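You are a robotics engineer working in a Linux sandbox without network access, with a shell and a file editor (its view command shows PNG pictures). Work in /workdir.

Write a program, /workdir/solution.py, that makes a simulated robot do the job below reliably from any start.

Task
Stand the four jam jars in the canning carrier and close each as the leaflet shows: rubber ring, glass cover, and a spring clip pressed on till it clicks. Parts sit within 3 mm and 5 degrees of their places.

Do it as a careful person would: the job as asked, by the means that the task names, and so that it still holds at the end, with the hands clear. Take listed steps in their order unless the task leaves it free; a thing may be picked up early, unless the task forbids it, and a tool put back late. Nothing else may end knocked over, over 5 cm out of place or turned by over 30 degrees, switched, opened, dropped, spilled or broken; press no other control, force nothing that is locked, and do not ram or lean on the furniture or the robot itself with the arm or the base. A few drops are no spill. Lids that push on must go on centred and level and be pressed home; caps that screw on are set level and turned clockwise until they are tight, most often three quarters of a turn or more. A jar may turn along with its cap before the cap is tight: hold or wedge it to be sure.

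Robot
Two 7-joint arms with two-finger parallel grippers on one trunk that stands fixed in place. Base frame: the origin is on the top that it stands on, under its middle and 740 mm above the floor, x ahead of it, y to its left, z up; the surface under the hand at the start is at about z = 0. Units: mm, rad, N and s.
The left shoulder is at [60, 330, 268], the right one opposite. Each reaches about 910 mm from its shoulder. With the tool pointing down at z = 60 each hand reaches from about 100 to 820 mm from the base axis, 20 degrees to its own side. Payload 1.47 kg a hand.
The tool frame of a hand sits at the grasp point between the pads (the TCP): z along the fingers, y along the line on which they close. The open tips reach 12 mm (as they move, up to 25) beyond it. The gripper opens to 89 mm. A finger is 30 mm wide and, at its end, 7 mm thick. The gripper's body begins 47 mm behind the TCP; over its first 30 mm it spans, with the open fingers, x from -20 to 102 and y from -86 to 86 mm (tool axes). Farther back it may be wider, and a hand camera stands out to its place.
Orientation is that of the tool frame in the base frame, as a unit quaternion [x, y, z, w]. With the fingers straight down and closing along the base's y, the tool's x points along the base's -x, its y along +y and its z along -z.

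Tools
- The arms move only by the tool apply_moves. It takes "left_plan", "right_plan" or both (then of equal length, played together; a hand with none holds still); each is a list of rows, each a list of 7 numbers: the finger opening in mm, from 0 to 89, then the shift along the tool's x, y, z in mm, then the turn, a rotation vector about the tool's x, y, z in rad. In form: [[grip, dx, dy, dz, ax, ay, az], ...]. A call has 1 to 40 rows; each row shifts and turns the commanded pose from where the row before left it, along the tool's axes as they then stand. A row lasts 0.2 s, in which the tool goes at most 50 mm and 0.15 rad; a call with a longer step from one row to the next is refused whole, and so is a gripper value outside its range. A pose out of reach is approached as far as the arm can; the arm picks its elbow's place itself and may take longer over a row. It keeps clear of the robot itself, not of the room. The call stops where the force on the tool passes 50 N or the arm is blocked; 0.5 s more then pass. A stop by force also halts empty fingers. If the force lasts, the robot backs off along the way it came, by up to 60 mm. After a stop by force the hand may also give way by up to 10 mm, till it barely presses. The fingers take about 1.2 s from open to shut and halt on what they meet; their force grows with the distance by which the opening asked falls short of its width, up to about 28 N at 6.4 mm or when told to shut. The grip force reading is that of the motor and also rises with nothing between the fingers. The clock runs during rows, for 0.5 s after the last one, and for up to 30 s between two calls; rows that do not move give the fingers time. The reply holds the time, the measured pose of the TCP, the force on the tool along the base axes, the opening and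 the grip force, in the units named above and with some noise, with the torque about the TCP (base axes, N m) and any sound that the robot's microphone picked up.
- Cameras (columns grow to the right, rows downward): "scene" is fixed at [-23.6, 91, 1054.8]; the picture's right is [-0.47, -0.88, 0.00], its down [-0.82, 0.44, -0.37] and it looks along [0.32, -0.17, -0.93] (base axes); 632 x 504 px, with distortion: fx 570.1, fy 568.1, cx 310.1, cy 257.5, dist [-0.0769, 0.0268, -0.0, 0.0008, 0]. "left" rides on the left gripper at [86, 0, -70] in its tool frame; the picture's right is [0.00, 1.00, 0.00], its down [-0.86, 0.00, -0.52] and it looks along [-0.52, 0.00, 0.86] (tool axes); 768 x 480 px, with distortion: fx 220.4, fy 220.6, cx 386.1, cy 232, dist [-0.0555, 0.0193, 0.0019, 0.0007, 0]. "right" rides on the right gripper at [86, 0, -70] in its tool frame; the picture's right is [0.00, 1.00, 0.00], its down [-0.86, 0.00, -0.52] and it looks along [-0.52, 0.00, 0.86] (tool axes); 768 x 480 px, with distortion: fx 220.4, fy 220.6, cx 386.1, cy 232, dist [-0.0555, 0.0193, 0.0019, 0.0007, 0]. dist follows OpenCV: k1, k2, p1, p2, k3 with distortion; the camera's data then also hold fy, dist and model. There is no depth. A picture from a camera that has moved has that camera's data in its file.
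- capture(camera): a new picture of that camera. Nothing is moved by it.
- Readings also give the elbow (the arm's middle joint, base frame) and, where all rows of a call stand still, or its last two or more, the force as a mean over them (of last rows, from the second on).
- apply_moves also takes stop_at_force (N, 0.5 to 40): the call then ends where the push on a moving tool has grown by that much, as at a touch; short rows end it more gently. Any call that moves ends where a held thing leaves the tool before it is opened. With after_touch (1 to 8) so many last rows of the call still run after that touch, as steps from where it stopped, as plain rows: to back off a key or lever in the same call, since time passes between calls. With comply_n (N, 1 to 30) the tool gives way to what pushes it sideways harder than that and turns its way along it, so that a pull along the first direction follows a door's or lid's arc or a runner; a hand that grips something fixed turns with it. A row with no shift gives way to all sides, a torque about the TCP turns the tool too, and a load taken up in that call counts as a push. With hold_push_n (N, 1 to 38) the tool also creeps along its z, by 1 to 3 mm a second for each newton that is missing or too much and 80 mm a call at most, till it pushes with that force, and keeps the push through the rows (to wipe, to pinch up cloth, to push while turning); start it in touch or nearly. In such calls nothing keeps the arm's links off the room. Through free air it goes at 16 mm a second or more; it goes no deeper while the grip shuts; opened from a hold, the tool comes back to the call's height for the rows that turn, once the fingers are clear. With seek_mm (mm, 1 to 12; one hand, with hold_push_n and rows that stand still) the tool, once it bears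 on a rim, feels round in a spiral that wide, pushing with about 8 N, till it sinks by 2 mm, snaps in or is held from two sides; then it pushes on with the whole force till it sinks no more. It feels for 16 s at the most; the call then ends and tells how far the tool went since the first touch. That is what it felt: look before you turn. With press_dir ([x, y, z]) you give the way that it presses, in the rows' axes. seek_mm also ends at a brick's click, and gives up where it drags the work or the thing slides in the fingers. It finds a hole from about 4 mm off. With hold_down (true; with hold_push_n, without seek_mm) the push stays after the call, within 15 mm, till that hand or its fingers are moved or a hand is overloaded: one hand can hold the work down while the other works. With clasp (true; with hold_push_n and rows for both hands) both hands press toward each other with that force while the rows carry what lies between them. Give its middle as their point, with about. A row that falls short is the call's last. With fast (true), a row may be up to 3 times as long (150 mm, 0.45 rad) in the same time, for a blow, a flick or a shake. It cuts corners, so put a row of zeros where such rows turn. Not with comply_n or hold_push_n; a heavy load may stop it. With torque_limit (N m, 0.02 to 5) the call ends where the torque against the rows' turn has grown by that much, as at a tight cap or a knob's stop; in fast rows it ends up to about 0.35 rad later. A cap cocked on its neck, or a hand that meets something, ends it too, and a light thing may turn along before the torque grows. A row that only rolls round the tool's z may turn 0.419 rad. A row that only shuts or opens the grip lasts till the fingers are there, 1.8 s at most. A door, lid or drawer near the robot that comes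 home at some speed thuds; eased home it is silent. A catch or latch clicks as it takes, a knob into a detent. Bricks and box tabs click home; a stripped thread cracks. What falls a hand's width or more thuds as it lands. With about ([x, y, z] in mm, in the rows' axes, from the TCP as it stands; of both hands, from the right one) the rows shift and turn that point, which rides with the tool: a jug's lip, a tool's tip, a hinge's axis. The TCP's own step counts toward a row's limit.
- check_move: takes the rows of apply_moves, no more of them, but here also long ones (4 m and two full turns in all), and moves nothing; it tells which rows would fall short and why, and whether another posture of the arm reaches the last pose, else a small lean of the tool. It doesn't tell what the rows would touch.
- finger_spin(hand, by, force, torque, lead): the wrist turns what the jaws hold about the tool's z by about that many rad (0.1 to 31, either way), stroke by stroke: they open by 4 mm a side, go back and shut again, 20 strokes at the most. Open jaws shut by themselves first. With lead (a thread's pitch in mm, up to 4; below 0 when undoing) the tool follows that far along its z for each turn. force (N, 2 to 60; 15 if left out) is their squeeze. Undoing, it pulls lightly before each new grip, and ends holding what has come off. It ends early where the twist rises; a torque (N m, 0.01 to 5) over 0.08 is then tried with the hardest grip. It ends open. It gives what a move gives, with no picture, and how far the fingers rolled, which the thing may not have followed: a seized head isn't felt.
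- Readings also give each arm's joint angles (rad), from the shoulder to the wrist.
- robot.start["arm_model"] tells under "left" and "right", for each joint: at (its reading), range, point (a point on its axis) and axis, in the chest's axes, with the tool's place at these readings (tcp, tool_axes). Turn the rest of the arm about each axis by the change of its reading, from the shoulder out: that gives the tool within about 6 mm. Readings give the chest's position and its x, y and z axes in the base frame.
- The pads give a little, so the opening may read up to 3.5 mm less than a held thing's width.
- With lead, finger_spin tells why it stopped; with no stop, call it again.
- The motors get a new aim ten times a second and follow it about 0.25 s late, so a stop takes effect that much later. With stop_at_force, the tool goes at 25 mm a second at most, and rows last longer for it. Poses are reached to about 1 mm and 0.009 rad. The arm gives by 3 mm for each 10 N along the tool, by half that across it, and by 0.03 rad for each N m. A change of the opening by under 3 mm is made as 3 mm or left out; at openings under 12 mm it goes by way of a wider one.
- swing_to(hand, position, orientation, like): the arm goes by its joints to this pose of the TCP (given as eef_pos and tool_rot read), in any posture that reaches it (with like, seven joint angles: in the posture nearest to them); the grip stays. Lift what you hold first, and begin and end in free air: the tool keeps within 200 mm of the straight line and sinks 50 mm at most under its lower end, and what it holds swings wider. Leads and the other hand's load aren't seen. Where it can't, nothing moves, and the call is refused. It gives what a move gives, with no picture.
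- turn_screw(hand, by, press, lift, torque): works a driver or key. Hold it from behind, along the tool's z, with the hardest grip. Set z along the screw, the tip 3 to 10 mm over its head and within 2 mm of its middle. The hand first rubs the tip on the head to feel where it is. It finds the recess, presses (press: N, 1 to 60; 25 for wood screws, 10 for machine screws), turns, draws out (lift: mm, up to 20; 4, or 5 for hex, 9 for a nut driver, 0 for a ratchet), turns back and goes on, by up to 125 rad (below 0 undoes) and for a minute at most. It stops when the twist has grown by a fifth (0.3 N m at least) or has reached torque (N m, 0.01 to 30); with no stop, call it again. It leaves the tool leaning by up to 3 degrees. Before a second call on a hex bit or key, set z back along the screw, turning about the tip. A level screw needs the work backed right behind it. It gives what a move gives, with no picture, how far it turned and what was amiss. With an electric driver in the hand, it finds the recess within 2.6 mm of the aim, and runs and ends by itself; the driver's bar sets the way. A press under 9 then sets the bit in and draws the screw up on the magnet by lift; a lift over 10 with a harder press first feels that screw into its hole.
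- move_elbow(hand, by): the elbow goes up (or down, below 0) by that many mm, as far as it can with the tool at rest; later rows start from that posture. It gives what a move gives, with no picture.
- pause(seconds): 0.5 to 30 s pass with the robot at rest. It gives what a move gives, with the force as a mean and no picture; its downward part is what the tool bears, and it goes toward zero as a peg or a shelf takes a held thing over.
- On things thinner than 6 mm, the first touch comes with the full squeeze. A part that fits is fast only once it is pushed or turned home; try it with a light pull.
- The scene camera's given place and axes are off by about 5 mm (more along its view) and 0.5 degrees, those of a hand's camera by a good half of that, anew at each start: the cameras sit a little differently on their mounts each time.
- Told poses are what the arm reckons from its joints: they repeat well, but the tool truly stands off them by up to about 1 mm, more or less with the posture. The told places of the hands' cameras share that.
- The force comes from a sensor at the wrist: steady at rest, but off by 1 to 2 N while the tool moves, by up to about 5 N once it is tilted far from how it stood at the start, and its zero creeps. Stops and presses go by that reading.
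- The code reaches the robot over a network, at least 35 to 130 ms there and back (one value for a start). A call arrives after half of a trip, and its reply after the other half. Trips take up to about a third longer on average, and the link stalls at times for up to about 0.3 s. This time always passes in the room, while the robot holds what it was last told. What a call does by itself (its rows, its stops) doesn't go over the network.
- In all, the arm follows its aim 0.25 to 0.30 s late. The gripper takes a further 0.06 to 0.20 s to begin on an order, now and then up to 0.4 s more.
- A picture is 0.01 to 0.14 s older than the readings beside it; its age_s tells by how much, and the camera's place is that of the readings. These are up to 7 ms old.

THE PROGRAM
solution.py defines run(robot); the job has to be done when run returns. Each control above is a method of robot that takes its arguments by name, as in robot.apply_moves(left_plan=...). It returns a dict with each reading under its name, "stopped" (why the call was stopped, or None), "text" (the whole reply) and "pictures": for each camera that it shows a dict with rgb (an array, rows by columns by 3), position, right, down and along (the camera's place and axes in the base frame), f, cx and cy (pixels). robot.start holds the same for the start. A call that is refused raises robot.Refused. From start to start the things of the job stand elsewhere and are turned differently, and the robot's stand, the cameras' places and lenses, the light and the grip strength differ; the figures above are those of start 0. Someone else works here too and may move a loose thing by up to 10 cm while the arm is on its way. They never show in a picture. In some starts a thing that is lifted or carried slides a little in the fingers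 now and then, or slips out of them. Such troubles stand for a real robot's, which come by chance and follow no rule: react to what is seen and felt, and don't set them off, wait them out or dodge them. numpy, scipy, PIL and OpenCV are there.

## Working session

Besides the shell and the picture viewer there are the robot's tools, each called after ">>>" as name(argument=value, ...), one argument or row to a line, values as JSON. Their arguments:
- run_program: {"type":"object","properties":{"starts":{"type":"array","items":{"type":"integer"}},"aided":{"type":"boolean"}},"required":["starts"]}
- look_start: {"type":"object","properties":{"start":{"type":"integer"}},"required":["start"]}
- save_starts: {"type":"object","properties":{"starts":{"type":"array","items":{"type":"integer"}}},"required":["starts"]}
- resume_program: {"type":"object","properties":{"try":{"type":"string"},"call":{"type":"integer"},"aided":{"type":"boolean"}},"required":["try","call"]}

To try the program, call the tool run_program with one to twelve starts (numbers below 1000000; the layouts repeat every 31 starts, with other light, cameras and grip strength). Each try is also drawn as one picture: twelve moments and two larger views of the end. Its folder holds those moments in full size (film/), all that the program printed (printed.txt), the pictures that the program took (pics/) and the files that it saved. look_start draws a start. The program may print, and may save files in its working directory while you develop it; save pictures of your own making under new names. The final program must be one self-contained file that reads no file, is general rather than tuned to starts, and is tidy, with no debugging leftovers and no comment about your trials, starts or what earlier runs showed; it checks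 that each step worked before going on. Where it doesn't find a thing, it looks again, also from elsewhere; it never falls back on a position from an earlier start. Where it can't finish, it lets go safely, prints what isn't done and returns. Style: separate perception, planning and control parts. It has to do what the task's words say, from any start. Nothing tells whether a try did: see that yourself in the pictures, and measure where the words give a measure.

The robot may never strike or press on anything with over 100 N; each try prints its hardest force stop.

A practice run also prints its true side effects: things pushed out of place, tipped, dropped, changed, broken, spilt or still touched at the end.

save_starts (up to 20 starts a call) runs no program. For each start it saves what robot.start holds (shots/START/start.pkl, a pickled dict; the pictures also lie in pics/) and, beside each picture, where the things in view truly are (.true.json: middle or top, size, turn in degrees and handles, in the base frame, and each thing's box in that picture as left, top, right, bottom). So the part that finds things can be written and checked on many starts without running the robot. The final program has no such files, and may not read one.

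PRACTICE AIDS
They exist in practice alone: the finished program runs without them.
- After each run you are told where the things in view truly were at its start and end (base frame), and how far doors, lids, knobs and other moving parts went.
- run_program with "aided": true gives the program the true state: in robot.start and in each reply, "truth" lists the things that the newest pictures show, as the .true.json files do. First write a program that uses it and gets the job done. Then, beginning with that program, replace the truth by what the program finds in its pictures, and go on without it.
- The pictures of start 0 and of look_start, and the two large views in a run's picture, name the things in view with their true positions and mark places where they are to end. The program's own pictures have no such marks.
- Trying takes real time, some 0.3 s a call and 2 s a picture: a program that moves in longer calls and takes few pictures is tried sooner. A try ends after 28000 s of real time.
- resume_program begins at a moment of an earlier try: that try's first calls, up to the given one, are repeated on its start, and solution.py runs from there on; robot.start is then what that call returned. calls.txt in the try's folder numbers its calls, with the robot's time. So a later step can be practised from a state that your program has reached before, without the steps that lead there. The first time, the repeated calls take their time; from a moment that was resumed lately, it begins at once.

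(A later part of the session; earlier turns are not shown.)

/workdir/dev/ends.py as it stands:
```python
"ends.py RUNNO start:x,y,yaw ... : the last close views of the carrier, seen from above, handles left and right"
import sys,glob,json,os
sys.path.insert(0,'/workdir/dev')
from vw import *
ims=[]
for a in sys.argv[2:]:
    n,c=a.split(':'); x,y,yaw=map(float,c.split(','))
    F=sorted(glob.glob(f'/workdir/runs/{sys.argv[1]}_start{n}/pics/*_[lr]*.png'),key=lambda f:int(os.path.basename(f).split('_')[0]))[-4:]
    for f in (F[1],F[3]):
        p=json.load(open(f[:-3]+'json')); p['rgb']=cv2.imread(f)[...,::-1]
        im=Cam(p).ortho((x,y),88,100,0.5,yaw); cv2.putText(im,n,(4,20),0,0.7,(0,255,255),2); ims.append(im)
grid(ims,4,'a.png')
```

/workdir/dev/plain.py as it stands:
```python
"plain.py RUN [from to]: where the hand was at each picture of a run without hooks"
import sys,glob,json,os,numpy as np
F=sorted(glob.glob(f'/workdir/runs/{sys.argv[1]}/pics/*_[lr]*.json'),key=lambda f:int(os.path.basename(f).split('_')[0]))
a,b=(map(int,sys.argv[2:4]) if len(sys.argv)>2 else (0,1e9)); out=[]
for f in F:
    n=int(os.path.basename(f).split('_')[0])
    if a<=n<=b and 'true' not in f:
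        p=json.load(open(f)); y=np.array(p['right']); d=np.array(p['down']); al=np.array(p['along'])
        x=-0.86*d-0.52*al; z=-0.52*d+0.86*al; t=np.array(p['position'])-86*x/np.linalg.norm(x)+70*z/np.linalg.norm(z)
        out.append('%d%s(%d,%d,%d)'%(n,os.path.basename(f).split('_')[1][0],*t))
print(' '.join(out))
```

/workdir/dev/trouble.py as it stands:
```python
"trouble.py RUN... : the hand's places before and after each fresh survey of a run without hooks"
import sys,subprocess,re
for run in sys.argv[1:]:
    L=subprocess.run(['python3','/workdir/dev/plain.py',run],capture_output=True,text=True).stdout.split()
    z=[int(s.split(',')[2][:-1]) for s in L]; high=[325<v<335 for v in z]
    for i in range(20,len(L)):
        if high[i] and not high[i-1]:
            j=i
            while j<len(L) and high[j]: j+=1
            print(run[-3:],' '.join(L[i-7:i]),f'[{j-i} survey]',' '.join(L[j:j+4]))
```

>>> run_program(
  starts=[242,243,244,245,246,247,248,249,250,251,252,253],
)

```text
start 242: the program ran to its end; ended at 1044 s after 860 calls; force stops 0; side effects: none; picture: runs/042_start242/film.png
truly, at the start (base frame, mm): canning carrier middle [269.0, -36.0, 33.0], turned -5.0 degrees; fresh jam jar middle [129.0, 211.0, 38.0], turned 28.0 degrees; rubber sealing ring middle [280.0, -255.0, 17.0], turned -90.0 degrees; glass cover middle [514.0, 39.0, 6.0], turned 76.0 degrees; fresh jam jar middle [237.0, 182.0, 38.0], turned -179.0 degrees; rubber sealing ring middle [280.0, -345.0, 17.0], turned -90.0 degrees; glass cover middle [540.0, 303.0, 6.0], turned -149.0 degrees; fresh jam jar middle [373.0, 145.0, 38.0], turned 13.0 degrees; rubber sealing ring middle [370.0, -255.0, 17.0], turned -90.0 degrees; glass cover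 middle [485.0, -68.0, 6.0], turned -62.0 degrees; fresh jam jar middle [504.0, 175.0, 38.0], turned 81.0 degrees; rubber sealing ring middle [370.0, -332.0, 17.0], turned -90.0 degrees; glass cover middle [350.0, 463.0, 6.0], turned 147.0 degrees; spring clip middle [200.0, -514.0, 7.0], turned 130.0 degrees; spring clip middle [211.0, -428.0, 7.0], turned -150.0 degrees; spring clip middle [363.0, -456.0, 7.0], turned 33.0 degrees
truly, at the end (base frame, mm): canning carrier middle [269.0, -36.0, 33.0], turned -5.0 degrees; fresh jam jar middle [230.0, 10.0, 43.0], turned 97.0 degrees; rubber sealing ring middle [230.0, 6.0, 75.0], turned -5.0 degrees; glass cover middle [221.0, -74.0, 82.0], turned 72.0 degrees; fresh jam jar middle [308.0, -82.0, 43.0], turned 147.0 degrees; rubber sealing ring middle [317.0, -2.0, 75.0], turned -5.0 degrees; glass cover middle [317.0, 3.0, 82.0], turned 161.0 degrees; fresh jam jar middle [317.0, 3.0, 43.0], turned -7.0 degrees; rubber sealing ring middle [308.0, -87.0, 75.0], turned -5.0 degrees; glass cover middle [230.0, 10.0, 82.0], turned -52.0 degrees; fresh jam jar middle [221.0, -74.0, 43.0], turned 31.0 degrees; rubber sealing ring middle [221.0, -79.0, 75.0], turned -5.0 degrees; glass cover middle [307.0, -81.0, 82.0], turned 67.0 degrees; spring clip middle [308.0, -82.0, 82.0], turned 175.0 degrees; spring clip middle [317.0, 3.0, 82.0], turned -5.0 degrees; spring clip middle [230.0, 10.0, 82.0], turned 175.0 degrees

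start 243: the program ran to its end; ended at 1452 s after 814 calls; force stops 0; side effects: none; picture: runs/042_start243/film.png
truly, at the start (base frame, mm): canning carrier middle [253.0, 141.0, 33.0], turned 148.0 degrees; fresh jam jar middle [124.0, 461.0, 38.0], turned -42.0 degrees; rubber sealing ring middle [279.0, -66.0, 17.0], turned -88.0 degrees; glass cover middle [500.0, 220.0, 6.0], turned 58.0 degrees; fresh jam jar middle [318.0, 604.0, 38.0], turned 96.0 degrees; rubber sealing ring middle [280.0, -145.0, 17.0], turned -90.0 degrees; glass cover middle [173.0, 588.0, 6.0], turned 126.0 degrees; fresh jam jar middle [363.0, 444.0, 38.0], turned -35.0 degrees; rubber sealing ring middle [370.0, -55.0, 17.0], turned -90.0 degrees; glass cover middle [251.0, 380.0, 6.0], turned -111.0 degrees; fresh jam jar middle [481.0, 103.0, 38.0], turned 36.0 degrees; rubber sealing ring middle [370.0, -145.0, 17.0], turned -90.0 degrees; glass cover middle [499.0, 382.0, 6.0], turned 26.0 degrees; spring clip middle [464.0, 12.0, 7.0], turned -124.0 degrees; spring clip middle [425.0, -282.0, 7.0], turned 59.0 degrees; spring clip middle [133.0, -55.0, 7.0], turned 23.0 degrees
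truly, at the end (base frame, mm): canning carrier middle [253.0, 141.0, 33.0], turned 147.0 degrees; fresh jam jar middle [124.0, 461.0, 38.0], turned -42.0 degrees; rubber sealing ring middle [279.0, -66.0, 17.0], turned -88.0 degrees; glass cover middle [500.0, 220.0, 6.0], turned 58.0 degrees; fresh jam jar middle [194.0, 128.0, 43.0], turned -12.0 degrees; rubber sealing ring middle [280.0, -145.0, 17.0], turned -90.0 degrees; glass cover middle [173.0, 588.0, 6.0], turned 126.0 degrees; fresh jam jar middle [266.0, 83.0, 43.0], turned -38.0 degrees; rubber sealing ring middle [370.0, -55.0, 17.0], turned -90.0 degrees; glass cover middle [251.0, 380.0, 6.0], turned -111.0 degrees; fresh jam jar middle [313.0, 154.0, 43.0], turned 33.0 degrees; rubber sealing ring middle [370.0, -145.0, 17.0], turned -90.0 degrees; glass cover middle [499.0, 382.0, 6.0], turned 26.0 degrees; spring clip middle [464.0, 12.0, 7.0], turned -124.0 degrees; spring clip middle [425.0, -282.0, 7.0], turned 59.0 degrees; spring clip middle [133.0, -55.0, 7.0], turned 23.0 degrees
Not done, because no jar was found that can be brought to its place. Not in place: 1 of the jars, 4 of the rings, 4 of the covers, 4 of the clips.

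start 244: the program ran to its end; ended at 1857 s after 1536 calls; force stops 2, the hardest at 51 N; side effects: none; picture: runs/042_start244/film.png
truly, at the start (base frame, mm): canning carrier middle [190.0, -19.0, 33.0], turned 86.0 degrees; fresh jam jar middle [569.0, 363.0, 38.0], turned -126.0 degrees; rubber sealing ring middle [285.0, -206.0, 17.0], turned -96.0 degrees; glass cover middle [205.0, 177.0, 6.0], turned -80.0 degrees; fresh jam jar middle [414.0, 309.0, 38.0], turned -125.0 degrees; rubber sealing ring middle [290.0, -285.0, 17.0], turned -91.0 degrees; glass cover middle [308.0, 285.0, 6.0], turned 6.0 degrees; fresh jam jar middle [383.0, 89.0, 38.0], turned -157.0 degrees; rubber sealing ring middle [370.0, -205.0, 17.0], turned -90.0 degrees; glass cover middle [570.0, 256.0, 6.0], turned 97.0 degrees; fresh jam jar middle [514.0, 130.0, 38.0], turned 142.0 degrees; rubber sealing ring middle [370.0, -295.0, 17.0], turned -90.0 degrees; glass cover middle [177.0, 338.0, 6.0], turned 91.0 degrees; spring clip middle [274.0, -488.0, 7.0], turned 150.0 degrees; spring clip middle [387.0, -498.0, 7.0], turned -96.0 degrees; spring clip middle [490.0, -336.0, 7.0], turned 127.0 degrees
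truly, at the end (base frame, mm): canning carrier middle [190.0, -17.0, 33.0], turned 86.0 degrees; fresh jam jar middle [143.0, -56.0, 43.0], turned 158.0 degrees; rubber sealing ring middle [149.0, -56.0, 75.0], turned 83.0 degrees; glass cover middle [228.0, -64.0, 82.0], turned -111.0 degrees; fresh jam jar middle [236.0, 23.0, 43.0], turned 150.0 degrees; rubber sealing ring middle [234.0, -64.0, 75.0], turned 87.0 degrees; glass cover middle [144.0, -55.0, 82.0], turned -25.0 degrees; fresh jam jar middle [150.0, 29.0, 43.0], turned 92.0 degrees; rubber sealing ring middle [155.0, 29.0, 75.0], turned 87.0 degrees; glass cover middle [150.0, 29.0, 82.0], turned 49.0 degrees; fresh jam jar middle [229.0, -64.0, 43.0], turned 33.0 degrees; rubber sealing ring middle [241.0, 23.0, 75.0], turned 86.0 degrees; glass cover middle [235.0, 23.0, 82.0], turned -49.0 degrees; spring clip middle [236.0, 23.0, 82.0], turned -95.0 degrees; spring clip middle [143.0, -56.0, 82.0], turned -97.0 degrees; spring clip middle [150.0, 29.0, 82.0], turned -98.0 degrees
Looking again, because a jar is not where it was seen.
Looking again, because a jar slipped out of the fingers.

start 245: the program ran to its end; ended at 2786 s after 2068 calls; force stops 0; side effects: none; picture: runs/042_start245/film.png
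truly, at the start (base frame, mm): canning carrier middle [331.0, 40.0, 33.0], turned -179.0 degrees; fresh jam jar middle [265.0, 487.0, 38.0], turned 145.0 degrees; rubber sealing ring middle [279.0, -157.0, 17.0], turned -88.0 degrees; glass cover middle [174.0, 199.0, 6.0], turned -30.0 degrees; fresh jam jar middle [529.0, 197.0, 38.0], turned -42.0 degrees; rubber sealing ring middle [285.0, -244.0, 17.0], turned -94.0 degrees; glass cover middle [444.0, 426.0, 6.0], turned -116.0 degrees; fresh jam jar middle [457.0, 327.0, 38.0], turned 54.0 degrees; rubber sealing ring middle [370.0, -155.0, 17.0], turned -90.0 degrees; glass cover middle [375.0, 206.0, 6.0], turned 0.0 degrees; fresh jam jar middle [280.0, 233.0, 38.0], turned -36.0 degrees; rubber sealing ring middle [370.0, -245.0, 17.0], turned -90.0 degrees; glass cover middle [300.0, 348.0, 6.0], turned 66.0 degrees; spring clip middle [106.0, -42.0, 7.0], turned -165.0 degrees; spring clip middle [193.0, -423.0, 7.0], turned -1.0 degrees; spring clip middle [503.0, 100.0, 7.0], turned 98.0 degrees
truly, at the end (base frame, mm): canning carrier middle [331.0, 40.0, 33.0], turned -179.0 degrees; fresh jam jar middle [373.0, 85.0, 43.0], turned 71.0 degrees; rubber sealing ring middle [373.0, 90.0, 75.0], turned -179.0 degrees; glass cover middle [286.0, 82.0, 82.0], turned -59.0 degrees; fresh jam jar middle [374.0, -1.0, 43.0], turned -134.0 degrees; rubber sealing ring middle [288.0, 1.0, 75.0], turned -180.0 degrees; glass cover middle [288.0, -3.0, 82.0], turned -178.0 degrees; fresh jam jar middle [288.0, -4.0, 43.0], turned -9.0 degrees; rubber sealing ring middle [374.0, 3.0, 75.0], turned -177.0 degrees; glass cover middle [374.0, 85.0, 82.0], turned -14.0 degrees; fresh jam jar middle [286.0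, 82.0, 43.0], turned -140.0 degrees; rubber sealing ring middle [286.0, 87.0, 75.0], turned -179.0 degrees; glass cover middle [465.0, 37.0, 6.0], turned -139.0 degrees; spring clip middle [106.0, -42.0, 7.0], turned -165.0 degrees; spring clip middle [193.0, -423.0, 7.0], turned -1.0 degrees; spring clip middle [286.0, 82.0, 82.0], turned 1.0 degrees
Looking again, because a clip slipped out of the fingers.
Looking again, because the fingers missed a clip.
Looking again, because the fingers missed a clip.
Looking again, because a clip slipped out of the fingers.
Looking again, because a clip slipped out of the fingers.
Looking again, because a clip slipped out of the fingers.
Looking again, because a clip slipped out of the fingers.
Looking again, because a clip slipped out of the fingers.
Looking again, because a clip slipped out of the fingers.
Looking again, because a clip slipped out of the fingers.
Looking again, because a clip slipped out of the fingers.
Looking again, because a clip slipped out of the fingers.
Looking again, because a clip slipped out of the fingers.
Looking again, because a clip slipped out of the fingers.
Looking again, because a clip slipped out of the fingers.
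Looking again, because a clip slipped out of the fingers.
Not done, because a clip slipped out of the fingers. Not in place: 3 of the clips.

start 246: the program ran to its end; ended at 1024 s after 820 calls; force stops 0; side effects: none; picture: runs/042_start246/film.png
truly, at the start (base frame, mm): canning carrier middle [211.0, 51.0, 33.0], turned -9.0 degrees; fresh jam jar middle [495.0, 422.0, 38.0], turned -7.0 degrees; rubber sealing ring middle [290.0, -168.0, 17.0], turned -88.0 degrees; glass cover middle [203.0, 296.0, 6.0], turned 150.0 degrees; fresh jam jar middle [224.0, 531.0, 38.0], turned -53.0 degrees; rubber sealing ring middle [280.0, -245.0, 17.0], turned -90.0 degrees; glass cover middle [317.0, 512.0, 6.0], turned 122.0 degrees; fresh jam jar middle [452.0, 103.0, 38.0], turned 162.0 degrees; rubber sealing ring middle [370.0, -155.0, 17.0], turned -90.0 degrees; glass cover middle [535.0, -56.0, 6.0], turned -55.0 degrees; fresh jam jar middle [448.0, 330.0, 38.0], turned -175.0 degrees; rubber sealing ring middle [370.0, -246.0, 17.0], turned -90.0 degrees; glass cover middle [332.0, 401.0, 6.0], turned -166.0 degrees; spring clip middle [522.0, -234.0, 7.0], turned 49.0 degrees; spring clip middle [400.0, -42.0, 7.0], turned 126.0 degrees; spring clip middle [295.0, -417.0, 7.0], turned -21.0 degrees
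truly, at the end (base frame, mm): canning carrier middle [211.0, 51.0, 33.0], turned -9.0 degrees; fresh jam jar middle [176.0, 101.0, 43.0], turned -168.0 degrees; rubber sealing ring middle [163.0, 21.0, 75.0], turned 170.0 degrees; glass cover middle [175.0, 100.0, 82.0], turned -116.0 degrees; fresh jam jar middle [247.0, 3.0, 43.0], turned 118.0 degrees; rubber sealing ring middle [262.0, 93.0, 75.0], turned 170.0 degrees; glass cover middle [248.0, 3.0, 82.0], turned 38.0 degrees; fresh jam jar middle [162.0, 17.0, 43.0], turned 153.0 degrees; rubber sealing ring middle [249.0, 7.0, 75.0], turned 170.0 degrees; glass cover middle [261.0, 89.0, 82.0], turned -64.0 degrees; fresh jam jar middle [261.0, 88.0, 43.0], turned 131.0 degrees; rubber sealing ring middle [177.0, 106.0, 75.0], turned 169.0 degrees; glass cover middle [161.0, 17.0, 82.0], turned 126.0 degrees; spring clip middle [162.0, 17.0, 82.0], turned 170.0 degrees; spring clip middle [176.0, 101.0, 82.0], turned 169.0 degrees; spring clip middle [261.0, 88.0, 82.0], turned 170.0 degrees

start 247: the program ran to its end; ended at 1148 s after 885 calls; force stops 0; side effects: none; picture: runs/042_start247/film.png
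truly, at the start (base frame, mm): canning carrier middle [239.0, -79.0, 33.0], turned -95.0 degrees; rubber sealing ring middle [186.0, -261.0, 17.0], turned -96.0 degrees; glass cover middle [446.0, 201.0, 6.0], turned -40.0 degrees; fresh jam jar middle [416.0, 332.0, 38.0], turned -85.0 degrees; rubber sealing ring middle [180.0, -345.0, 17.0], turned -90.0 degrees; glass cover middle [234.0, 233.0, 6.0], turned 121.0 degrees; fresh jam jar middle [204.0, 139.0, 38.0], turned 29.0 degrees; rubber sealing ring middle [270.0, -255.0, 17.0], turned -90.0 degrees; glass cover middle [410.0, 22.0, 6.0], turned 43.0 degrees; fresh jam jar middle [-8.0, 161.0, 38.0], turned -137.0 degrees; rubber sealing ring middle [271.0, -338.0, 17.0], turned -87.0 degrees; glass cover middle [339.0, 154.0, 6.0], turned -140.0 degrees; spring clip middle [470.0, -243.0, 7.0], turned -84.0 degrees; spring clip middle [449.0, -108.0, 7.0], turned 144.0 degrees; spring clip middle [468.0, -378.0, 7.0], turned -92.0 degrees; spring clip middle [386.0, -411.0, 7.0], turned -48.0 degrees
truly, at the end (base frame, mm): canning carrier middle [239.0, -79.0, 33.0], turned -95.0 degrees; fresh jam jar middle [277.0, -127.0, 43.0], turned -139.0 degrees; rubber sealing ring middle [196.0, -32.0, 75.0], turned -96.0 degrees; glass cover middle [276.0, -126.0, 82.0], turned -75.0 degrees; fresh jam jar middle [284.0, -41.0, 43.0], turned -149.0 degrees; rubber sealing ring middle [186.0, -117.0, 75.0], turned -95.0 degrees; glass cover middle [200.0, -33.0, 82.0], turned 175.0 degrees; fresh jam jar middle [191.0, -118.0, 43.0], turned 8.0 degrees; rubber sealing ring middle [279.0, -40.0, 75.0], turned -95.0 degrees; glass cover middle [190.0, -118.0, 82.0], turned 39.0 degrees; fresh jam jar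 middle [200.0, -33.0, 43.0], turned 53.0 degrees; rubber sealing ring middle [272.0, -127.0, 75.0], turned -94.0 degrees; glass cover middle [283.0, -41.0, 82.0], turned -160.0 degrees; spring clip middle [277.0, -127.0, 82.0], turned -95.0 degrees; spring clip middle [200.0, -33.0, 82.0], turned -96.0 degrees; spring clip middle [284.0, -41.0, 82.0], turned -96.0 degrees

start 248: the program ran to its end; ended at 1277 s after 1048 calls; force stops 0; side effects: none; picture: runs/042_start248/film.png
truly, at the start (base frame, mm): canning carrier middle [243.0, -74.0, 33.0], turned -159.0 degrees; fresh jam jar middle [265.0, 118.0, 38.0], turned 5.0 degrees; rubber sealing ring middle [283.0, -255.0, 17.0], turned -89.0 degrees; glass cover middle [437.0, 281.0, 6.0], turned -44.0 degrees; fresh jam jar middle [274.0, 322.0, 38.0], turned -41.0 degrees; rubber sealing ring middle [280.0, -345.0, 17.0], turned -90.0 degrees; glass cover middle [427.0, 92.0, 6.0], turned 97.0 degrees; fresh jam jar middle [309.0, 222.0, 38.0], turned -119.0 degrees; rubber sealing ring middle [370.0, -255.0, 17.0], turned -90.0 degrees; glass cover middle [413.0, 176.0, 6.0], turned -179.0 degrees; fresh jam jar middle [511.0, -142.0, 38.0], turned 75.0 degrees; rubber sealing ring middle [370.0, -345.0, 17.0], turned -90.0 degrees; glass cover middle [445.0, -19.0, 6.0], turned -130.0 degrees; spring clip middle [232.0, -527.0, 7.0], turned 44.0 degrees; spring clip middle [168.0, -359.0, 7.0], turned -150.0 degrees; spring clip middle [508.0, -380.0, 7.0], turned 129.0 degrees
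truly, at the end (base frame, mm): canning carrier middle [243.0, -74.0, 33.0], turned -159.0 degrees; fresh jam jar middle [219.0, -129.0, 43.0], turned 8.0 degrees; rubber sealing ring middle [217.0, -123.0, 75.0], turned -159.0 degrees; glass cover middle [189.0, -48.0, 82.0], turned -69.0 degrees; fresh jam jar middle [189.0, -49.0, 43.0], turned -52.0 degrees; rubber sealing ring middle [187.0, -44.0, 75.0], turned -160.0 degrees; glass cover middle [218.0, -128.0, 82.0], turned 118.0 degrees; fresh jam jar middle [298.0, -98.0, 43.0], turned 157.0 degrees; rubber sealing ring middle [296.0, -94.0, 75.0], turned -159.0 degrees; glass cover middle [297.0, -98.0, 82.0], turned -174.0 degrees; fresh jam jar middle [268.0, -20.0, 43.0], turned 97.0 degrees; rubber sealing ring middle [267.0, -15.0, 75.0], turned -160.0 degrees; glass cover middle [268.0, -20.0, 82.0], turned -110.0 degrees; spring clip middle [268.0, -20.0, 82.0], turned 20.0 degrees; spring clip middle [298.0, -98.0, 82.0], turned -159.0 degrees; spring clip middle [219.0, -129.0, 82.0], turned 21.0 degrees
Looking again, because a jar is not where it was seen.

start 249: the program ran to its end; ended at 1276 s after 987 calls; force stops 0; side effects: none; picture: runs/042_start249/film.png
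truly, at the start (base frame, mm): canning carrier middle [278.0, 40.0, 33.0], turned 117.0 degrees; fresh jam jar middle [273.0, 281.0, 38.0], turned 66.0 degrees; rubber sealing ring middle [280.0, -155.0, 17.0], turned -90.0 degrees; glass cover middle [91.0, 154.0, 6.0], turned 6.0 degrees; fresh jam jar middle [470.0, 51.0, 38.0], turned -61.0 degrees; rubber sealing ring middle [280.0, -245.0, 17.0], turned -90.0 degrees; glass cover middle [331.0, 452.0, 6.0], turned 69.0 degrees; fresh jam jar middle [487.0, 236.0, 38.0], turned 21.0 degrees; rubber sealing ring middle [370.0, -155.0, 17.0], turned -90.0 degrees; glass cover middle [372.0, 250.0, 6.0], turned -17.0 degrees; fresh jam jar middle [523.0, 383.0, 38.0], turned -23.0 degrees; rubber sealing ring middle [370.0, -245.0, 17.0], turned -90.0 degrees; glass cover middle [196.0, 421.0, 6.0], turned -50.0 degrees; spring clip middle [429.0, -374.0, 7.0], turned -61.0 degrees; spring clip middle [313.0, -415.0, 7.0], turned -133.0 degrees; spring clip middle [177.0, -196.0, 7.0], turned -35.0 degrees
truly, at the end (base frame, mm): canning carrier middle [278.0, 40.0, 33.0], turned 117.0 degrees; fresh jam jar middle [220.0, 59.0, 43.0], turned 62.0 degrees; rubber sealing ring middle [330.0, 19.0, 75.0], turned -63.0 degrees; glass cover middle [221.0, 59.0, 82.0], turned 17.0 degrees; fresh jam jar middle [296.0, 97.0, 43.0], turned -50.0 degrees; rubber sealing ring middle [255.0, -22.0, 75.0], turned -63.0 degrees; glass cover middle [335.0, 21.0, 82.0], turned -69.0 degrees; fresh jam jar middle [335.0, 21.0, 43.0], turned -10.0 degrees; rubber sealing ring middle [291.0, 94.0, 75.0], turned -64.0 degrees; glass cover middle [296.0, 97.0, 82.0], turned -21.0 degrees; fresh jam jar middle [259.0, -19.0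, 43.0], turned -42.0 degrees; rubber sealing ring middle [216.0, 56.0, 75.0], turned -63.0 degrees; glass cover middle [258.0, -20.0, 82.0], turned -98.0 degrees; spring clip middle [296.0, 97.0, 82.0], turned -63.0 degrees; spring clip middle [259.0, -19.0, 82.0], turned -63.0 degrees; spring clip middle [335.0, 21.0, 82.0], turned -64.0 degrees

start 250: the program ran to its end; ended at 1084 s after 862 calls; force stops 0; side effects: none; picture: runs/042_start250/film.png
truly, at the start (base frame, mm): canning carrier middle [284.0, 26.0, 33.0], turned -147.0 degrees; fresh jam jar middle [209.0, 423.0, 38.0], turned 106.0 degrees; rubber sealing ring middle [287.0, -170.0, 17.0], turned -91.0 degrees; glass cover middle [499.0, 180.0, 6.0], turned 43.0 degrees; fresh jam jar middle [482.0, 346.0, 38.0], turned 169.0 degrees; rubber sealing ring middle [281.0, -244.0, 17.0], turned -89.0 degrees; glass cover middle [282.0, 529.0, 6.0], turned -80.0 degrees; fresh jam jar middle [370.0, 253.0, 38.0], turned 62.0 degrees; rubber sealing ring middle [370.0, -155.0, 17.0], turned -90.0 degrees; glass cover middle [192.0, 253.0, 6.0], turned -173.0 degrees; fresh jam jar middle [348.0, 347.0, 38.0], turned 36.0 degrees; rubber sealing ring middle [369.0, -240.0, 17.0], turned -92.0 degrees; glass cover middle [505.0, 71.0, 6.0], turned -32.0 degrees; spring clip middle [579.0, -169.0, 7.0], turned 19.0 degrees; spring clip middle [460.0, -397.0, 7.0], turned 176.0 degrees; spring clip middle [490.0, -37.0, 7.0], turned 87.0 degrees
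truly, at the end (base frame, mm): canning carrier middle [284.0, 26.0, 33.0], turned -147.0 degrees; fresh jam jar middle [224.0, 39.0, 43.0], turned 124.0 degrees; rubber sealing ring middle [270.0, -29.0, 75.0], turned -145.0 degrees; glass cover middle [223.0, 39.0, 82.0], turned 1.0 degrees; fresh jam jar middle [297.0, 87.0, 43.0], turned 142.0 degrees; rubber sealing ring middle [221.0, 43.0, 75.0], turned -147.0 degrees; glass cover middle [273.0, -33.0, 82.0], turned 134.0 degrees; fresh jam jar middle [273.0, -33.0, 43.0], turned 66.0 degrees; rubber sealing ring middle [341.0, 19.0, 75.0], turned -146.0 degrees; glass cover middle [298.0, 87.0, 82.0], turned -109.0 degrees; fresh jam jar middle [344.0, 15.0, 43.0], turned -66.0 degrees; rubber sealing ring middle [294.0, 91.0, 75.0], turned -147.0 degrees; glass cover middle [343.0, 15.0, 82.0], turned -104.0 degrees; spring clip middle [297.0, 87.0, 82.0], turned 33.0 degrees; spring clip middle [224.0, 39.0, 82.0], turned 33.0 degrees; spring clip middle [273.0, -33.0, 82.0], turned 33.0 degrees

start 251: the program ran to its end; ended at 1468 s after 1217 calls; force stops 0; side effects: none; picture: runs/042_start251/film.png
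truly, at the start (base frame, mm): canning carrier middle [330.0, 50.0, 33.0], turned -90.0 degrees; fresh jam jar middle [173.0, 511.0, 38.0], turned -122.0 degrees; rubber sealing ring middle [284.0, -157.0, 17.0], turned -93.0 degrees; glass cover middle [161.0, 116.0, 6.0], turned -25.0 degrees; fresh jam jar middle [478.0, 419.0, 38.0], turned -28.0 degrees; rubber sealing ring middle [280.0, -245.0, 17.0], turned -90.0 degrees; glass cover middle [296.0, 306.0, 6.0], turned -32.0 degrees; fresh jam jar middle [403.0, 265.0, 38.0], turned 23.0 degrees; rubber sealing ring middle [370.0, -155.0, 17.0], turned -90.0 degrees; glass cover middle [522.0, 65.0, 6.0], turned 144.0 degrees; fresh jam jar middle [516.0, 266.0, 38.0], turned 178.0 degrees; rubber sealing ring middle [370.0, -245.0, 17.0], turned -90.0 degrees; glass cover middle [235.0, 391.0, 6.0], turned -84.0 degrees; spring clip middle [389.0, -410.0, 7.0], turned -64.0 degrees; spring clip middle [534.0, -267.0, 7.0], turned -96.0 degrees; spring clip middle [231.0, -382.0, 7.0], turned -177.0 degrees
truly, at the end (base frame, mm): canning carrier middle [330.0, 50.0, 33.0], turned -90.0 degrees; fresh jam jar middle [374.0, 8.0, 43.0], turned 125.0 degrees; rubber sealing ring middle [367.0, 93.0, 75.0], turned -89.0 degrees; glass cover middle [285.0, 7.0, 82.0], turned -70.0 degrees; fresh jam jar middle [286.0, 7.0, 43.0], turned -104.0 degrees; rubber sealing ring middle [281.0, 93.0, 75.0], turned -90.0 degrees; glass cover middle [373.0, 8.0, 82.0], turned -62.0 degrees; fresh jam jar middle [372.0, 93.0, 43.0], turned 4.0 degrees; rubber sealing ring middle [369.0, 8.0, 75.0], turned -88.0 degrees; glass cover middle [371.0, 94.0, 82.0], turned 146.0 degrees; fresh jam jar middle [286.0,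 93.0, 43.0], turned 60.0 degrees; rubber sealing ring middle [281.0, 7.0, 75.0], turned -91.0 degrees; glass cover middle [285.0, 92.0, 82.0], turned -25.0 degrees; spring clip middle [286.0, 93.0, 82.0], turned -90.0 degrees; spring clip middle [374.0, 8.0, 82.0], turned -92.0 degrees; spring clip middle [372.0, 93.0, 82.0], turned -90.0 degrees
Looking again, because a cover slipped out of the fingers.
Looking again, because a clip slipped out of the fingers.

start 252: the program ran to its end; ended at 1144 s after 868 calls; force stops 0; side effects: none; picture: runs/042_start252/film.png
truly, at the start (base frame, mm): canning carrier middle [285.0, -80.0, 33.0], turned 95.0 degrees; fresh jam jar middle [105.0, 203.0, 38.0], turned 175.0 degrees; rubber sealing ring middle [285.0, -263.0, 17.0], turned -97.0 degrees; glass cover middle [247.0, 322.0, 6.0], turned 171.0 degrees; fresh jam jar middle [532.0, 285.0, 38.0], turned 133.0 degrees; rubber sealing ring middle [280.0, -342.0, 17.0], turned -89.0 degrees; glass cover middle [182.0, 95.0, 6.0], turned 15.0 degrees; fresh jam jar middle [515.0, 130.0, 38.0], turned -87.0 degrees; rubber sealing ring middle [369.0, -258.0, 17.0], turned -91.0 degrees; glass cover middle [482.0, -89.0, 6.0], turned -89.0 degrees; fresh jam jar middle [302.0, 119.0, 38.0], turned 179.0 degrees; rubber sealing ring middle [370.0, -345.0, 17.0], turned -90.0 degrees; glass cover middle [298.0, 406.0, 6.0], turned 148.0 degrees; spring clip middle [566.0, -376.0, 7.0], turned 88.0 degrees; spring clip middle [501.0, -465.0, 7.0], turned 163.0 degrees; spring clip middle [178.0, -512.0, 7.0], turned -25.0 degrees
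truly, at the end (base frame, mm): canning carrier middle [285.0, -80.0, 33.0], turned 95.0 degrees; fresh jam jar middle [331.0, -117.0, 43.0], turned -105.0 degrees; rubber sealing ring middle [326.0, -117.0, 75.0], turned -85.0 degrees; glass cover middle [238.0, -39.0, 82.0], turned 146.0 degrees; fresh jam jar middle [246.0, -126.0, 43.0], turned 61.0 degrees; rubber sealing ring middle [234.0, -40.0, 75.0], turned -83.0 degrees; glass cover middle [331.0, -117.0, 82.0], turned 20.0 degrees; fresh jam jar middle [238.0, -40.0, 43.0], turned 175.0 degrees; rubber sealing ring middle [320.0, -32.0, 75.0], turned -84.0 degrees; glass cover middle [325.0, -32.0, 82.0], turned -83.0 degrees; fresh jam jar middle [325.0, -32.0, 43.0], turned 171.0 degrees; rubber sealing ring middle [240.0, -126.0, 75.0], turned -85.0 degrees; glass cover middle [246.0, -125.0, 82.0], turned 93.0 degrees; spring clip middle [238.0, -40.0, 82.0], turned -85.0 degrees; spring clip middle [331.0, -117.0, 82.0], turned -85.0 degrees; spring clip middle [246.0, -126.0, 82.0], turned -85.0 degrees

start 253: the program ran to its end; ended at 1107 s after 907 calls; force stops 0; side effects: none; picture: runs/042_start253/film.png
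truly, at the start (base frame, mm): canning carrier middle [300.0, -48.0, 33.0], turned 158.0 degrees; fresh jam jar middle [437.0, 138.0, 38.0], turned 122.0 degrees; rubber sealing ring middle [280.0, -255.0, 17.0], turned -90.0 degrees; glass cover middle [507.0, -98.0, 6.0], turned -23.0 degrees; fresh jam jar middle [272.0, 172.0, 38.0], turned -41.0 degrees; rubber sealing ring middle [280.0, -345.0, 17.0], turned -90.0 degrees; glass cover middle [542.0, 116.0, 6.0], turned -166.0 degrees; fresh jam jar middle [527.0, 210.0, 38.0], turned 169.0 degrees; rubber sealing ring middle [370.0, -255.0, 17.0], turned -90.0 degrees; glass cover middle [355.0, 125.0, 6.0], turned -90.0 degrees; fresh jam jar middle [379.0, 295.0, 38.0], turned -79.0 degrees; rubber sealing ring middle [371.0, -340.0, 17.0], turned -92.0 degrees; glass cover middle [491.0, 400.0, 6.0], turned -32.0 degrees; spring clip middle [177.0, -288.0, 7.0], turned -92.0 degrees; spring clip middle [528.0, -215.0, 7.0], turned -107.0 degrees; spring clip middle [587.0, -363.0, 7.0], turned -154.0 degrees
truly, at the end (base frame, mm): canning carrier middle [300.0, -48.0, 33.0], turned 158.0 degrees; fresh jam jar middle [357.0, -23.0, 43.0], turned 101.0 degrees; rubber sealing ring middle [248.0, -67.0, 75.0], turned 157.0 degrees; glass cover middle [356.0, -23.0, 82.0], turned -29.0 degrees; fresh jam jar middle [277.0, 8.0, 43.0], turned 13.0 degrees; rubber sealing ring middle [279.0, 12.0, 75.0], turned 158.0 degrees; glass cover middle [325.0, -104.0, 82.0], turned 172.0 degrees; fresh jam jar middle [245.0, -71.0, 43.0], turned 117.0 degrees; rubber sealing ring middle [327.0, -99.0, 75.0], turned 158.0 degrees; glass cover middle [277.0, 7.0, 82.0], turned -126.0 degrees; fresh jam jar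 middle [325.0, -103.0, 43.0], turned -57.0 degrees; rubber sealing ring middle [359.0, -18.0, 75.0], turned 157.0 degrees; glass cover middle [246.0, -71.0, 82.0], turned -114.0 degrees; spring clip middle [357.0, -23.0, 82.0], turned 158.0 degrees; spring clip middle [325.0, -103.0, 82.0], turned 158.0 degrees; spring clip middle [245.0, -71.0, 82.0], turned 158.0 degrees
```

```bash
cd /workdir; md5sum solution.py; python3 dev/trouble.py 042_start243 042_start245 | cut -c1-330
```

```text
cf94eab98bb6ded0599bd8097823b89b  solution.py
243 257l(362,445,170) 259l(362,445,104) 262l(363,445,65) 265l(363,445,170) 269l(265,83,175) 271l(266,85,103) 295l(266,85,173) [12 survey] 341r(139,139,194) 344r(94,113,194) 347r(62,131,194) 352r(219,-120,219)
243 385l(330,30,221) 388l(519,60,221) 392l(600,200,220) 395l(520,330,221) 398l(430,559,221) 401l(260,620,220) 404l(260,620,220) [12 survey] 454l(90,-47,135) 457l(135,-59,135) 460l(173,-31,134) 464l(220,120,220)
243 497r(329,-29,219) 500r(519,-60,219) 504r(599,-200,219) 507r(519,-330,219) 510r(429,-559,219) 513r(258,-619,219) 516r(259,-620,219) [12 survey] 563l(185,622,175) 566l(137,605,175) 569l(103,644,175) 576l(220,120,221)
243 609r(329,-29,219) 612r(519,-60,219) 615r(598,-200,219) 618r(518,-330,219) 621r(429,-559,219) 624r(259,-619,219) 627r(259,-619,219) [12 survey] 674l(188,621,175) 677l(140,604,174) 680l(108,644,175) 685l(90,-47,134)
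243 728r(329,-29,219) 731r(519,-60,219) 735r(598,-200,219) 738r(518,-329,219) 741r(429,-560,219) 744r(259,-619,219) 747r(259,-619,219) [12 survey] 793l(186,621,175) 796l(138,605,175) 799l(106,644,175) 805l(91,-46,135)
245 722r(537,-239,107) 726r(517,-240,128) 728r(516,-240,68) 730r(516,-241,53) 733r(516,-241,128) 736r(288,-2,190) 738r(287,-7,158) [12 survey] 809r(354,1,189) 812r(286,51,189) 815r(329,96,189) 818r(345,47,190)
245 824r(332,15,189) 827r(343,-34,189) 831r(393,-42,189) 834r(245,7,189) 837r(262,-39,189) 840r(313,-39,189) 848l(363,0,117) [12 survey] 898l(289,22,191) 901l(350,79,191) 904l(386,128,190) 907l(338,112,191)
245 914l(394,39,190) 917l(343,32,190) 920l(333,-18,191) 923l(314,34,191) 926l(263,35,191) 929l(245,-12,190) 934l(373,-2,117) [12 survey] 984l(289,23,191) 987l(350,80,190) 990l(387,128,190) 993l(338,112,191)
245 999l(394,39,191) 1002l(343,31,190) 1006l(332,-18,191) 1009l(314,34,190) 1012l(263,35,191) 1015l(245,-12,191) 1020l(286,-2,117) [12 survey] 1071l(289,23,191) 1074l(350,80,190) 1077l(387,127,190) 1080l(337,112,191)
245 1086l(394,39,191) 1089l(343,31,191) 1092l(333,-18,191) 1095l(314,34,190) 1098l(262,34,191) 1101l(244,-13,191) 1107l(287,-3,117) [12 survey] 1157l(288,23,191) 1161l(350,80,190) 1164l(387,128,190) 1167l(337,112,191)
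245 1173l(394,39,191) 1176l(343,31,191) 1179l(333,-18,191) 1182l(314,34,190) 1185l(263,35,190) 1188l(245,-12,191) 1193l(288,-2,117) [12 survey] 1244l(288,23,191) 1247l(350,80,190) 1250l(386,127,191) 1253l(337,112,191)
245 1259l(394,39,191) 1262l(343,31,190) 1265l(332,-18,191) 1268l(314,34,191) 1271l(262,35,191) 1274l(244,-13,191) 1280l(288,-3,117) [12 survey] 1330l(289,23,191) 1333l(350,81,190) 1336l(386,127,190) 1339l(338,112,191)
245 1346l(394,39,191) 1349l(343,31,190) 1352l(333,-18,190) 1355l(314,35,191) 1358l(262,35,191) 1361l(245,-12,191) 1366l(287,-2,117) [12 survey] 1417l(289,23,191) 1420l(350,80,190) 1423l(387,127,191) 1426l(337,112,191)
245 1432l(394,38,190) 1435l(343,31,191) 1438l(333,-18,191) 1441l(314,34,191) 1444l(263,34,191) 1447l(245,-12,191) 1452l(289,-3,117) [12 survey] 1503l(289,23,191) 1506l(351,81,190) 1509l(387,127,191) 1512l(338,112,191)
245 1518l(394,39,191) 1521l(343,32,190) 1524l(333,-18,191) 1527l(314,35,191) 1530l(263,35,191) 1533l(245,-12,191) 1538l(288,-2,117) [12 survey] 1589l(289,23,191) 1592l(350,81,190) 1595l(387,127,191) 1598l(338,112,191)
245 1604l(394,39,191) 1607l(343,31,191) 1610l(333,-18,191) 1613l(314,34,191) 1616l(263,35,191) 1619l(245,-13,191) 1624l(288,-3,116) [12 survey] 1675l(289,23,191) 1678l(350,80,191) 1681l(386,128,191) 1684l(337,112,191)
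245 1690l(394,39,191) 1693l(343,31,191) 1696l(333,-18,191) 1699l(314,34,190) 1702l(263,34,190) 1705l(244,-12,191) 1710l(289,-2,117) [12 survey] 1761l(289,23,191) 1764l(350,80,190) 1767l(387,127,190) 1770l(337,112,191)
245 1776l(394,39,191) 1779l(342,31,190) 1782l(333,-18,191) 1785l(314,34,191) 1788l(263,35,191) 1791l(244,-12,191) 1796l(288,-2,118) [12 survey] 1847l(289,23,191) 1850l(350,80,190) 1853l(387,127,191) 1856l(337,112,191)
245 1862l(394,39,191) 1865l(344,31,191) 1868l(333,-18,191) 1871l(314,34,191) 1874l(263,35,191) 1877l(244,-13,191) 1882l(286,-3,117) [12 survey] 1933l(289,23,191) 1936l(350,80,191) 1939l(386,127,190) 1942l(338,112,190)
245 1948l(394,39,190) 1951l(343,32,191) 1954l(333,-18,190) 1957l(314,34,191) 1960l(263,35,191) 1963l(245,-13,191) 1968l(286,-3,117) [12 survey] 2019l(290,23,191) 2022l(350,80,190) 2025l(387,127,191) 2028l(338,113,190)
245 2034l(394,39,190) 2037l(343,31,191) 2040l(333,-18,191) 2043l(314,34,190) 2046l(263,35,191) 2049l(245,-13,190) 2054l(286,-2,117) [12 survey] 2104l(289,23,191) 2107l(351,80,190) 2110l(387,127,190) 2113l(338,112,191)
```

View /workdir/runs/042_start245/film.png

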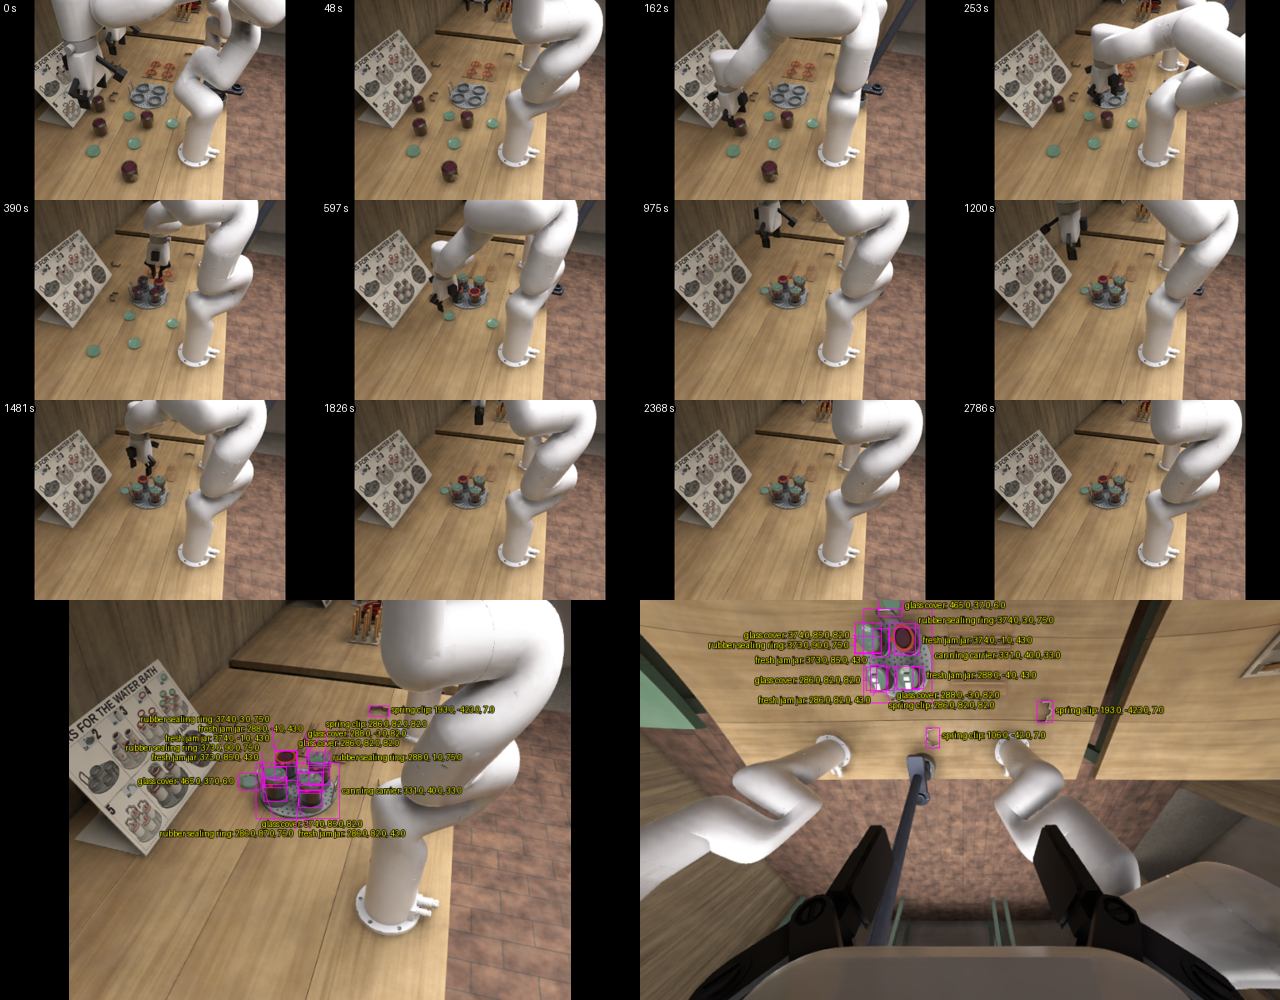

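View /workdir/runs/042_start243/film.png

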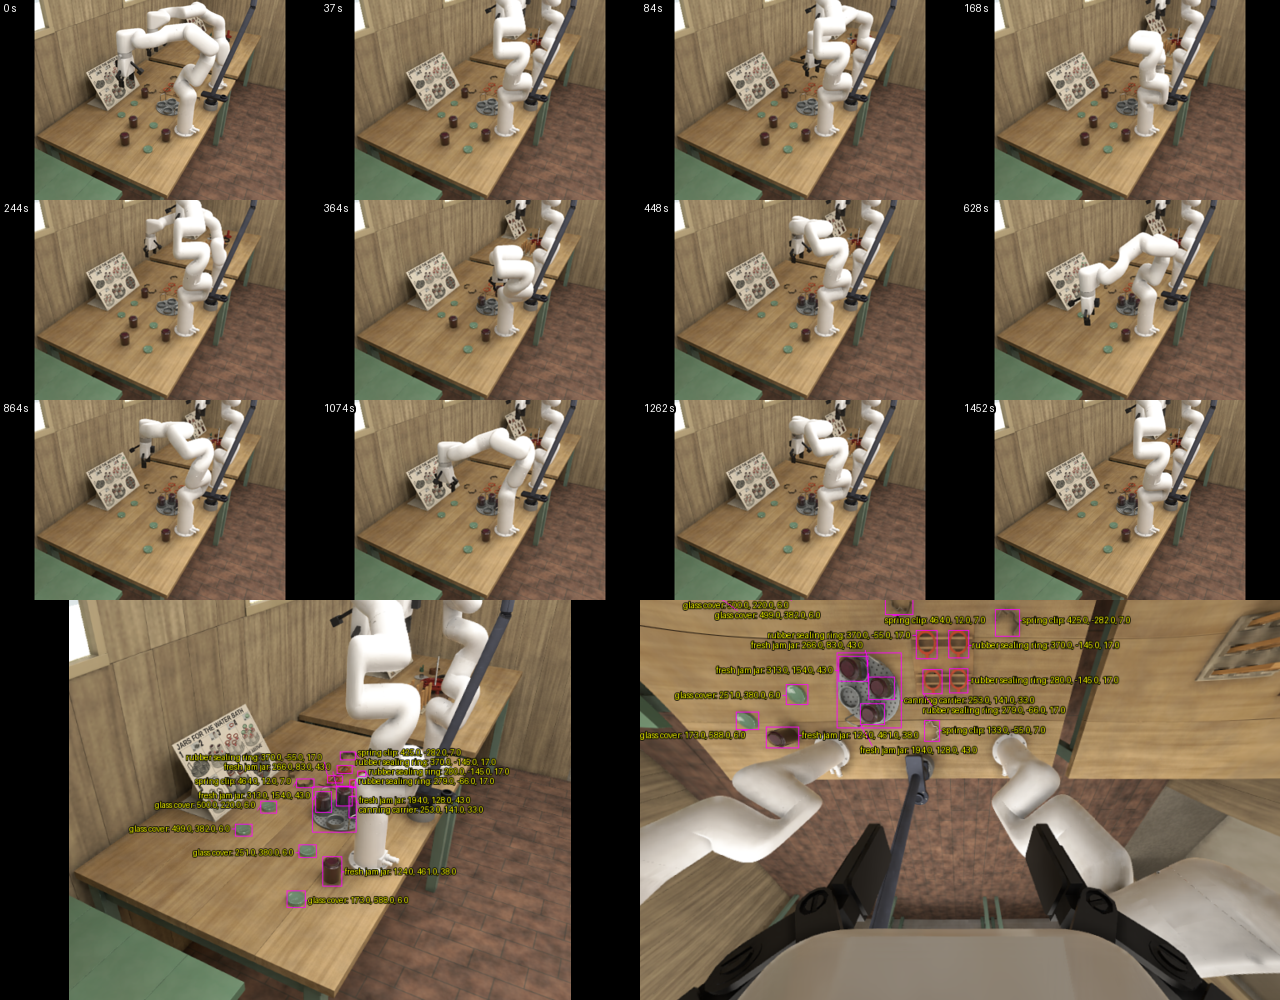

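```bash
cd /workdir; md5sum solution.py; python3 dev/ends.py 042 242:269,-36,-5 244:190,-17,86 246:211,51,-9 247:239,-79,-95 248:243,-74,-159 249:278,40,117 250:284,26,-147 251:330,50,-90 252:285,-80,95 253:300,-48,158; ls runs 2>/dev/null | tail; wc -l src/*
```

```text
cf94eab98bb6ded0599bd8097823b89b  solution.py
042_start244
042_start245
042_start246
042_start247
042_start248
042_start249
042_start250
042_start251
042_start252
042_start253
   122 src/a_geometry.py
   116 src/b_body.py
   176 src/c_parts.py
   204 src/d1_views.py
   112 src/d2_detect.py
   168 src/d3_outline.py
    78 src/d4_room.py
   182 src/d5_things.py
    95 src/d6_strays.py
   457 src/e_planning.py
   249 src/f_control.py
   437 src/g_job.py
  2396 total
```

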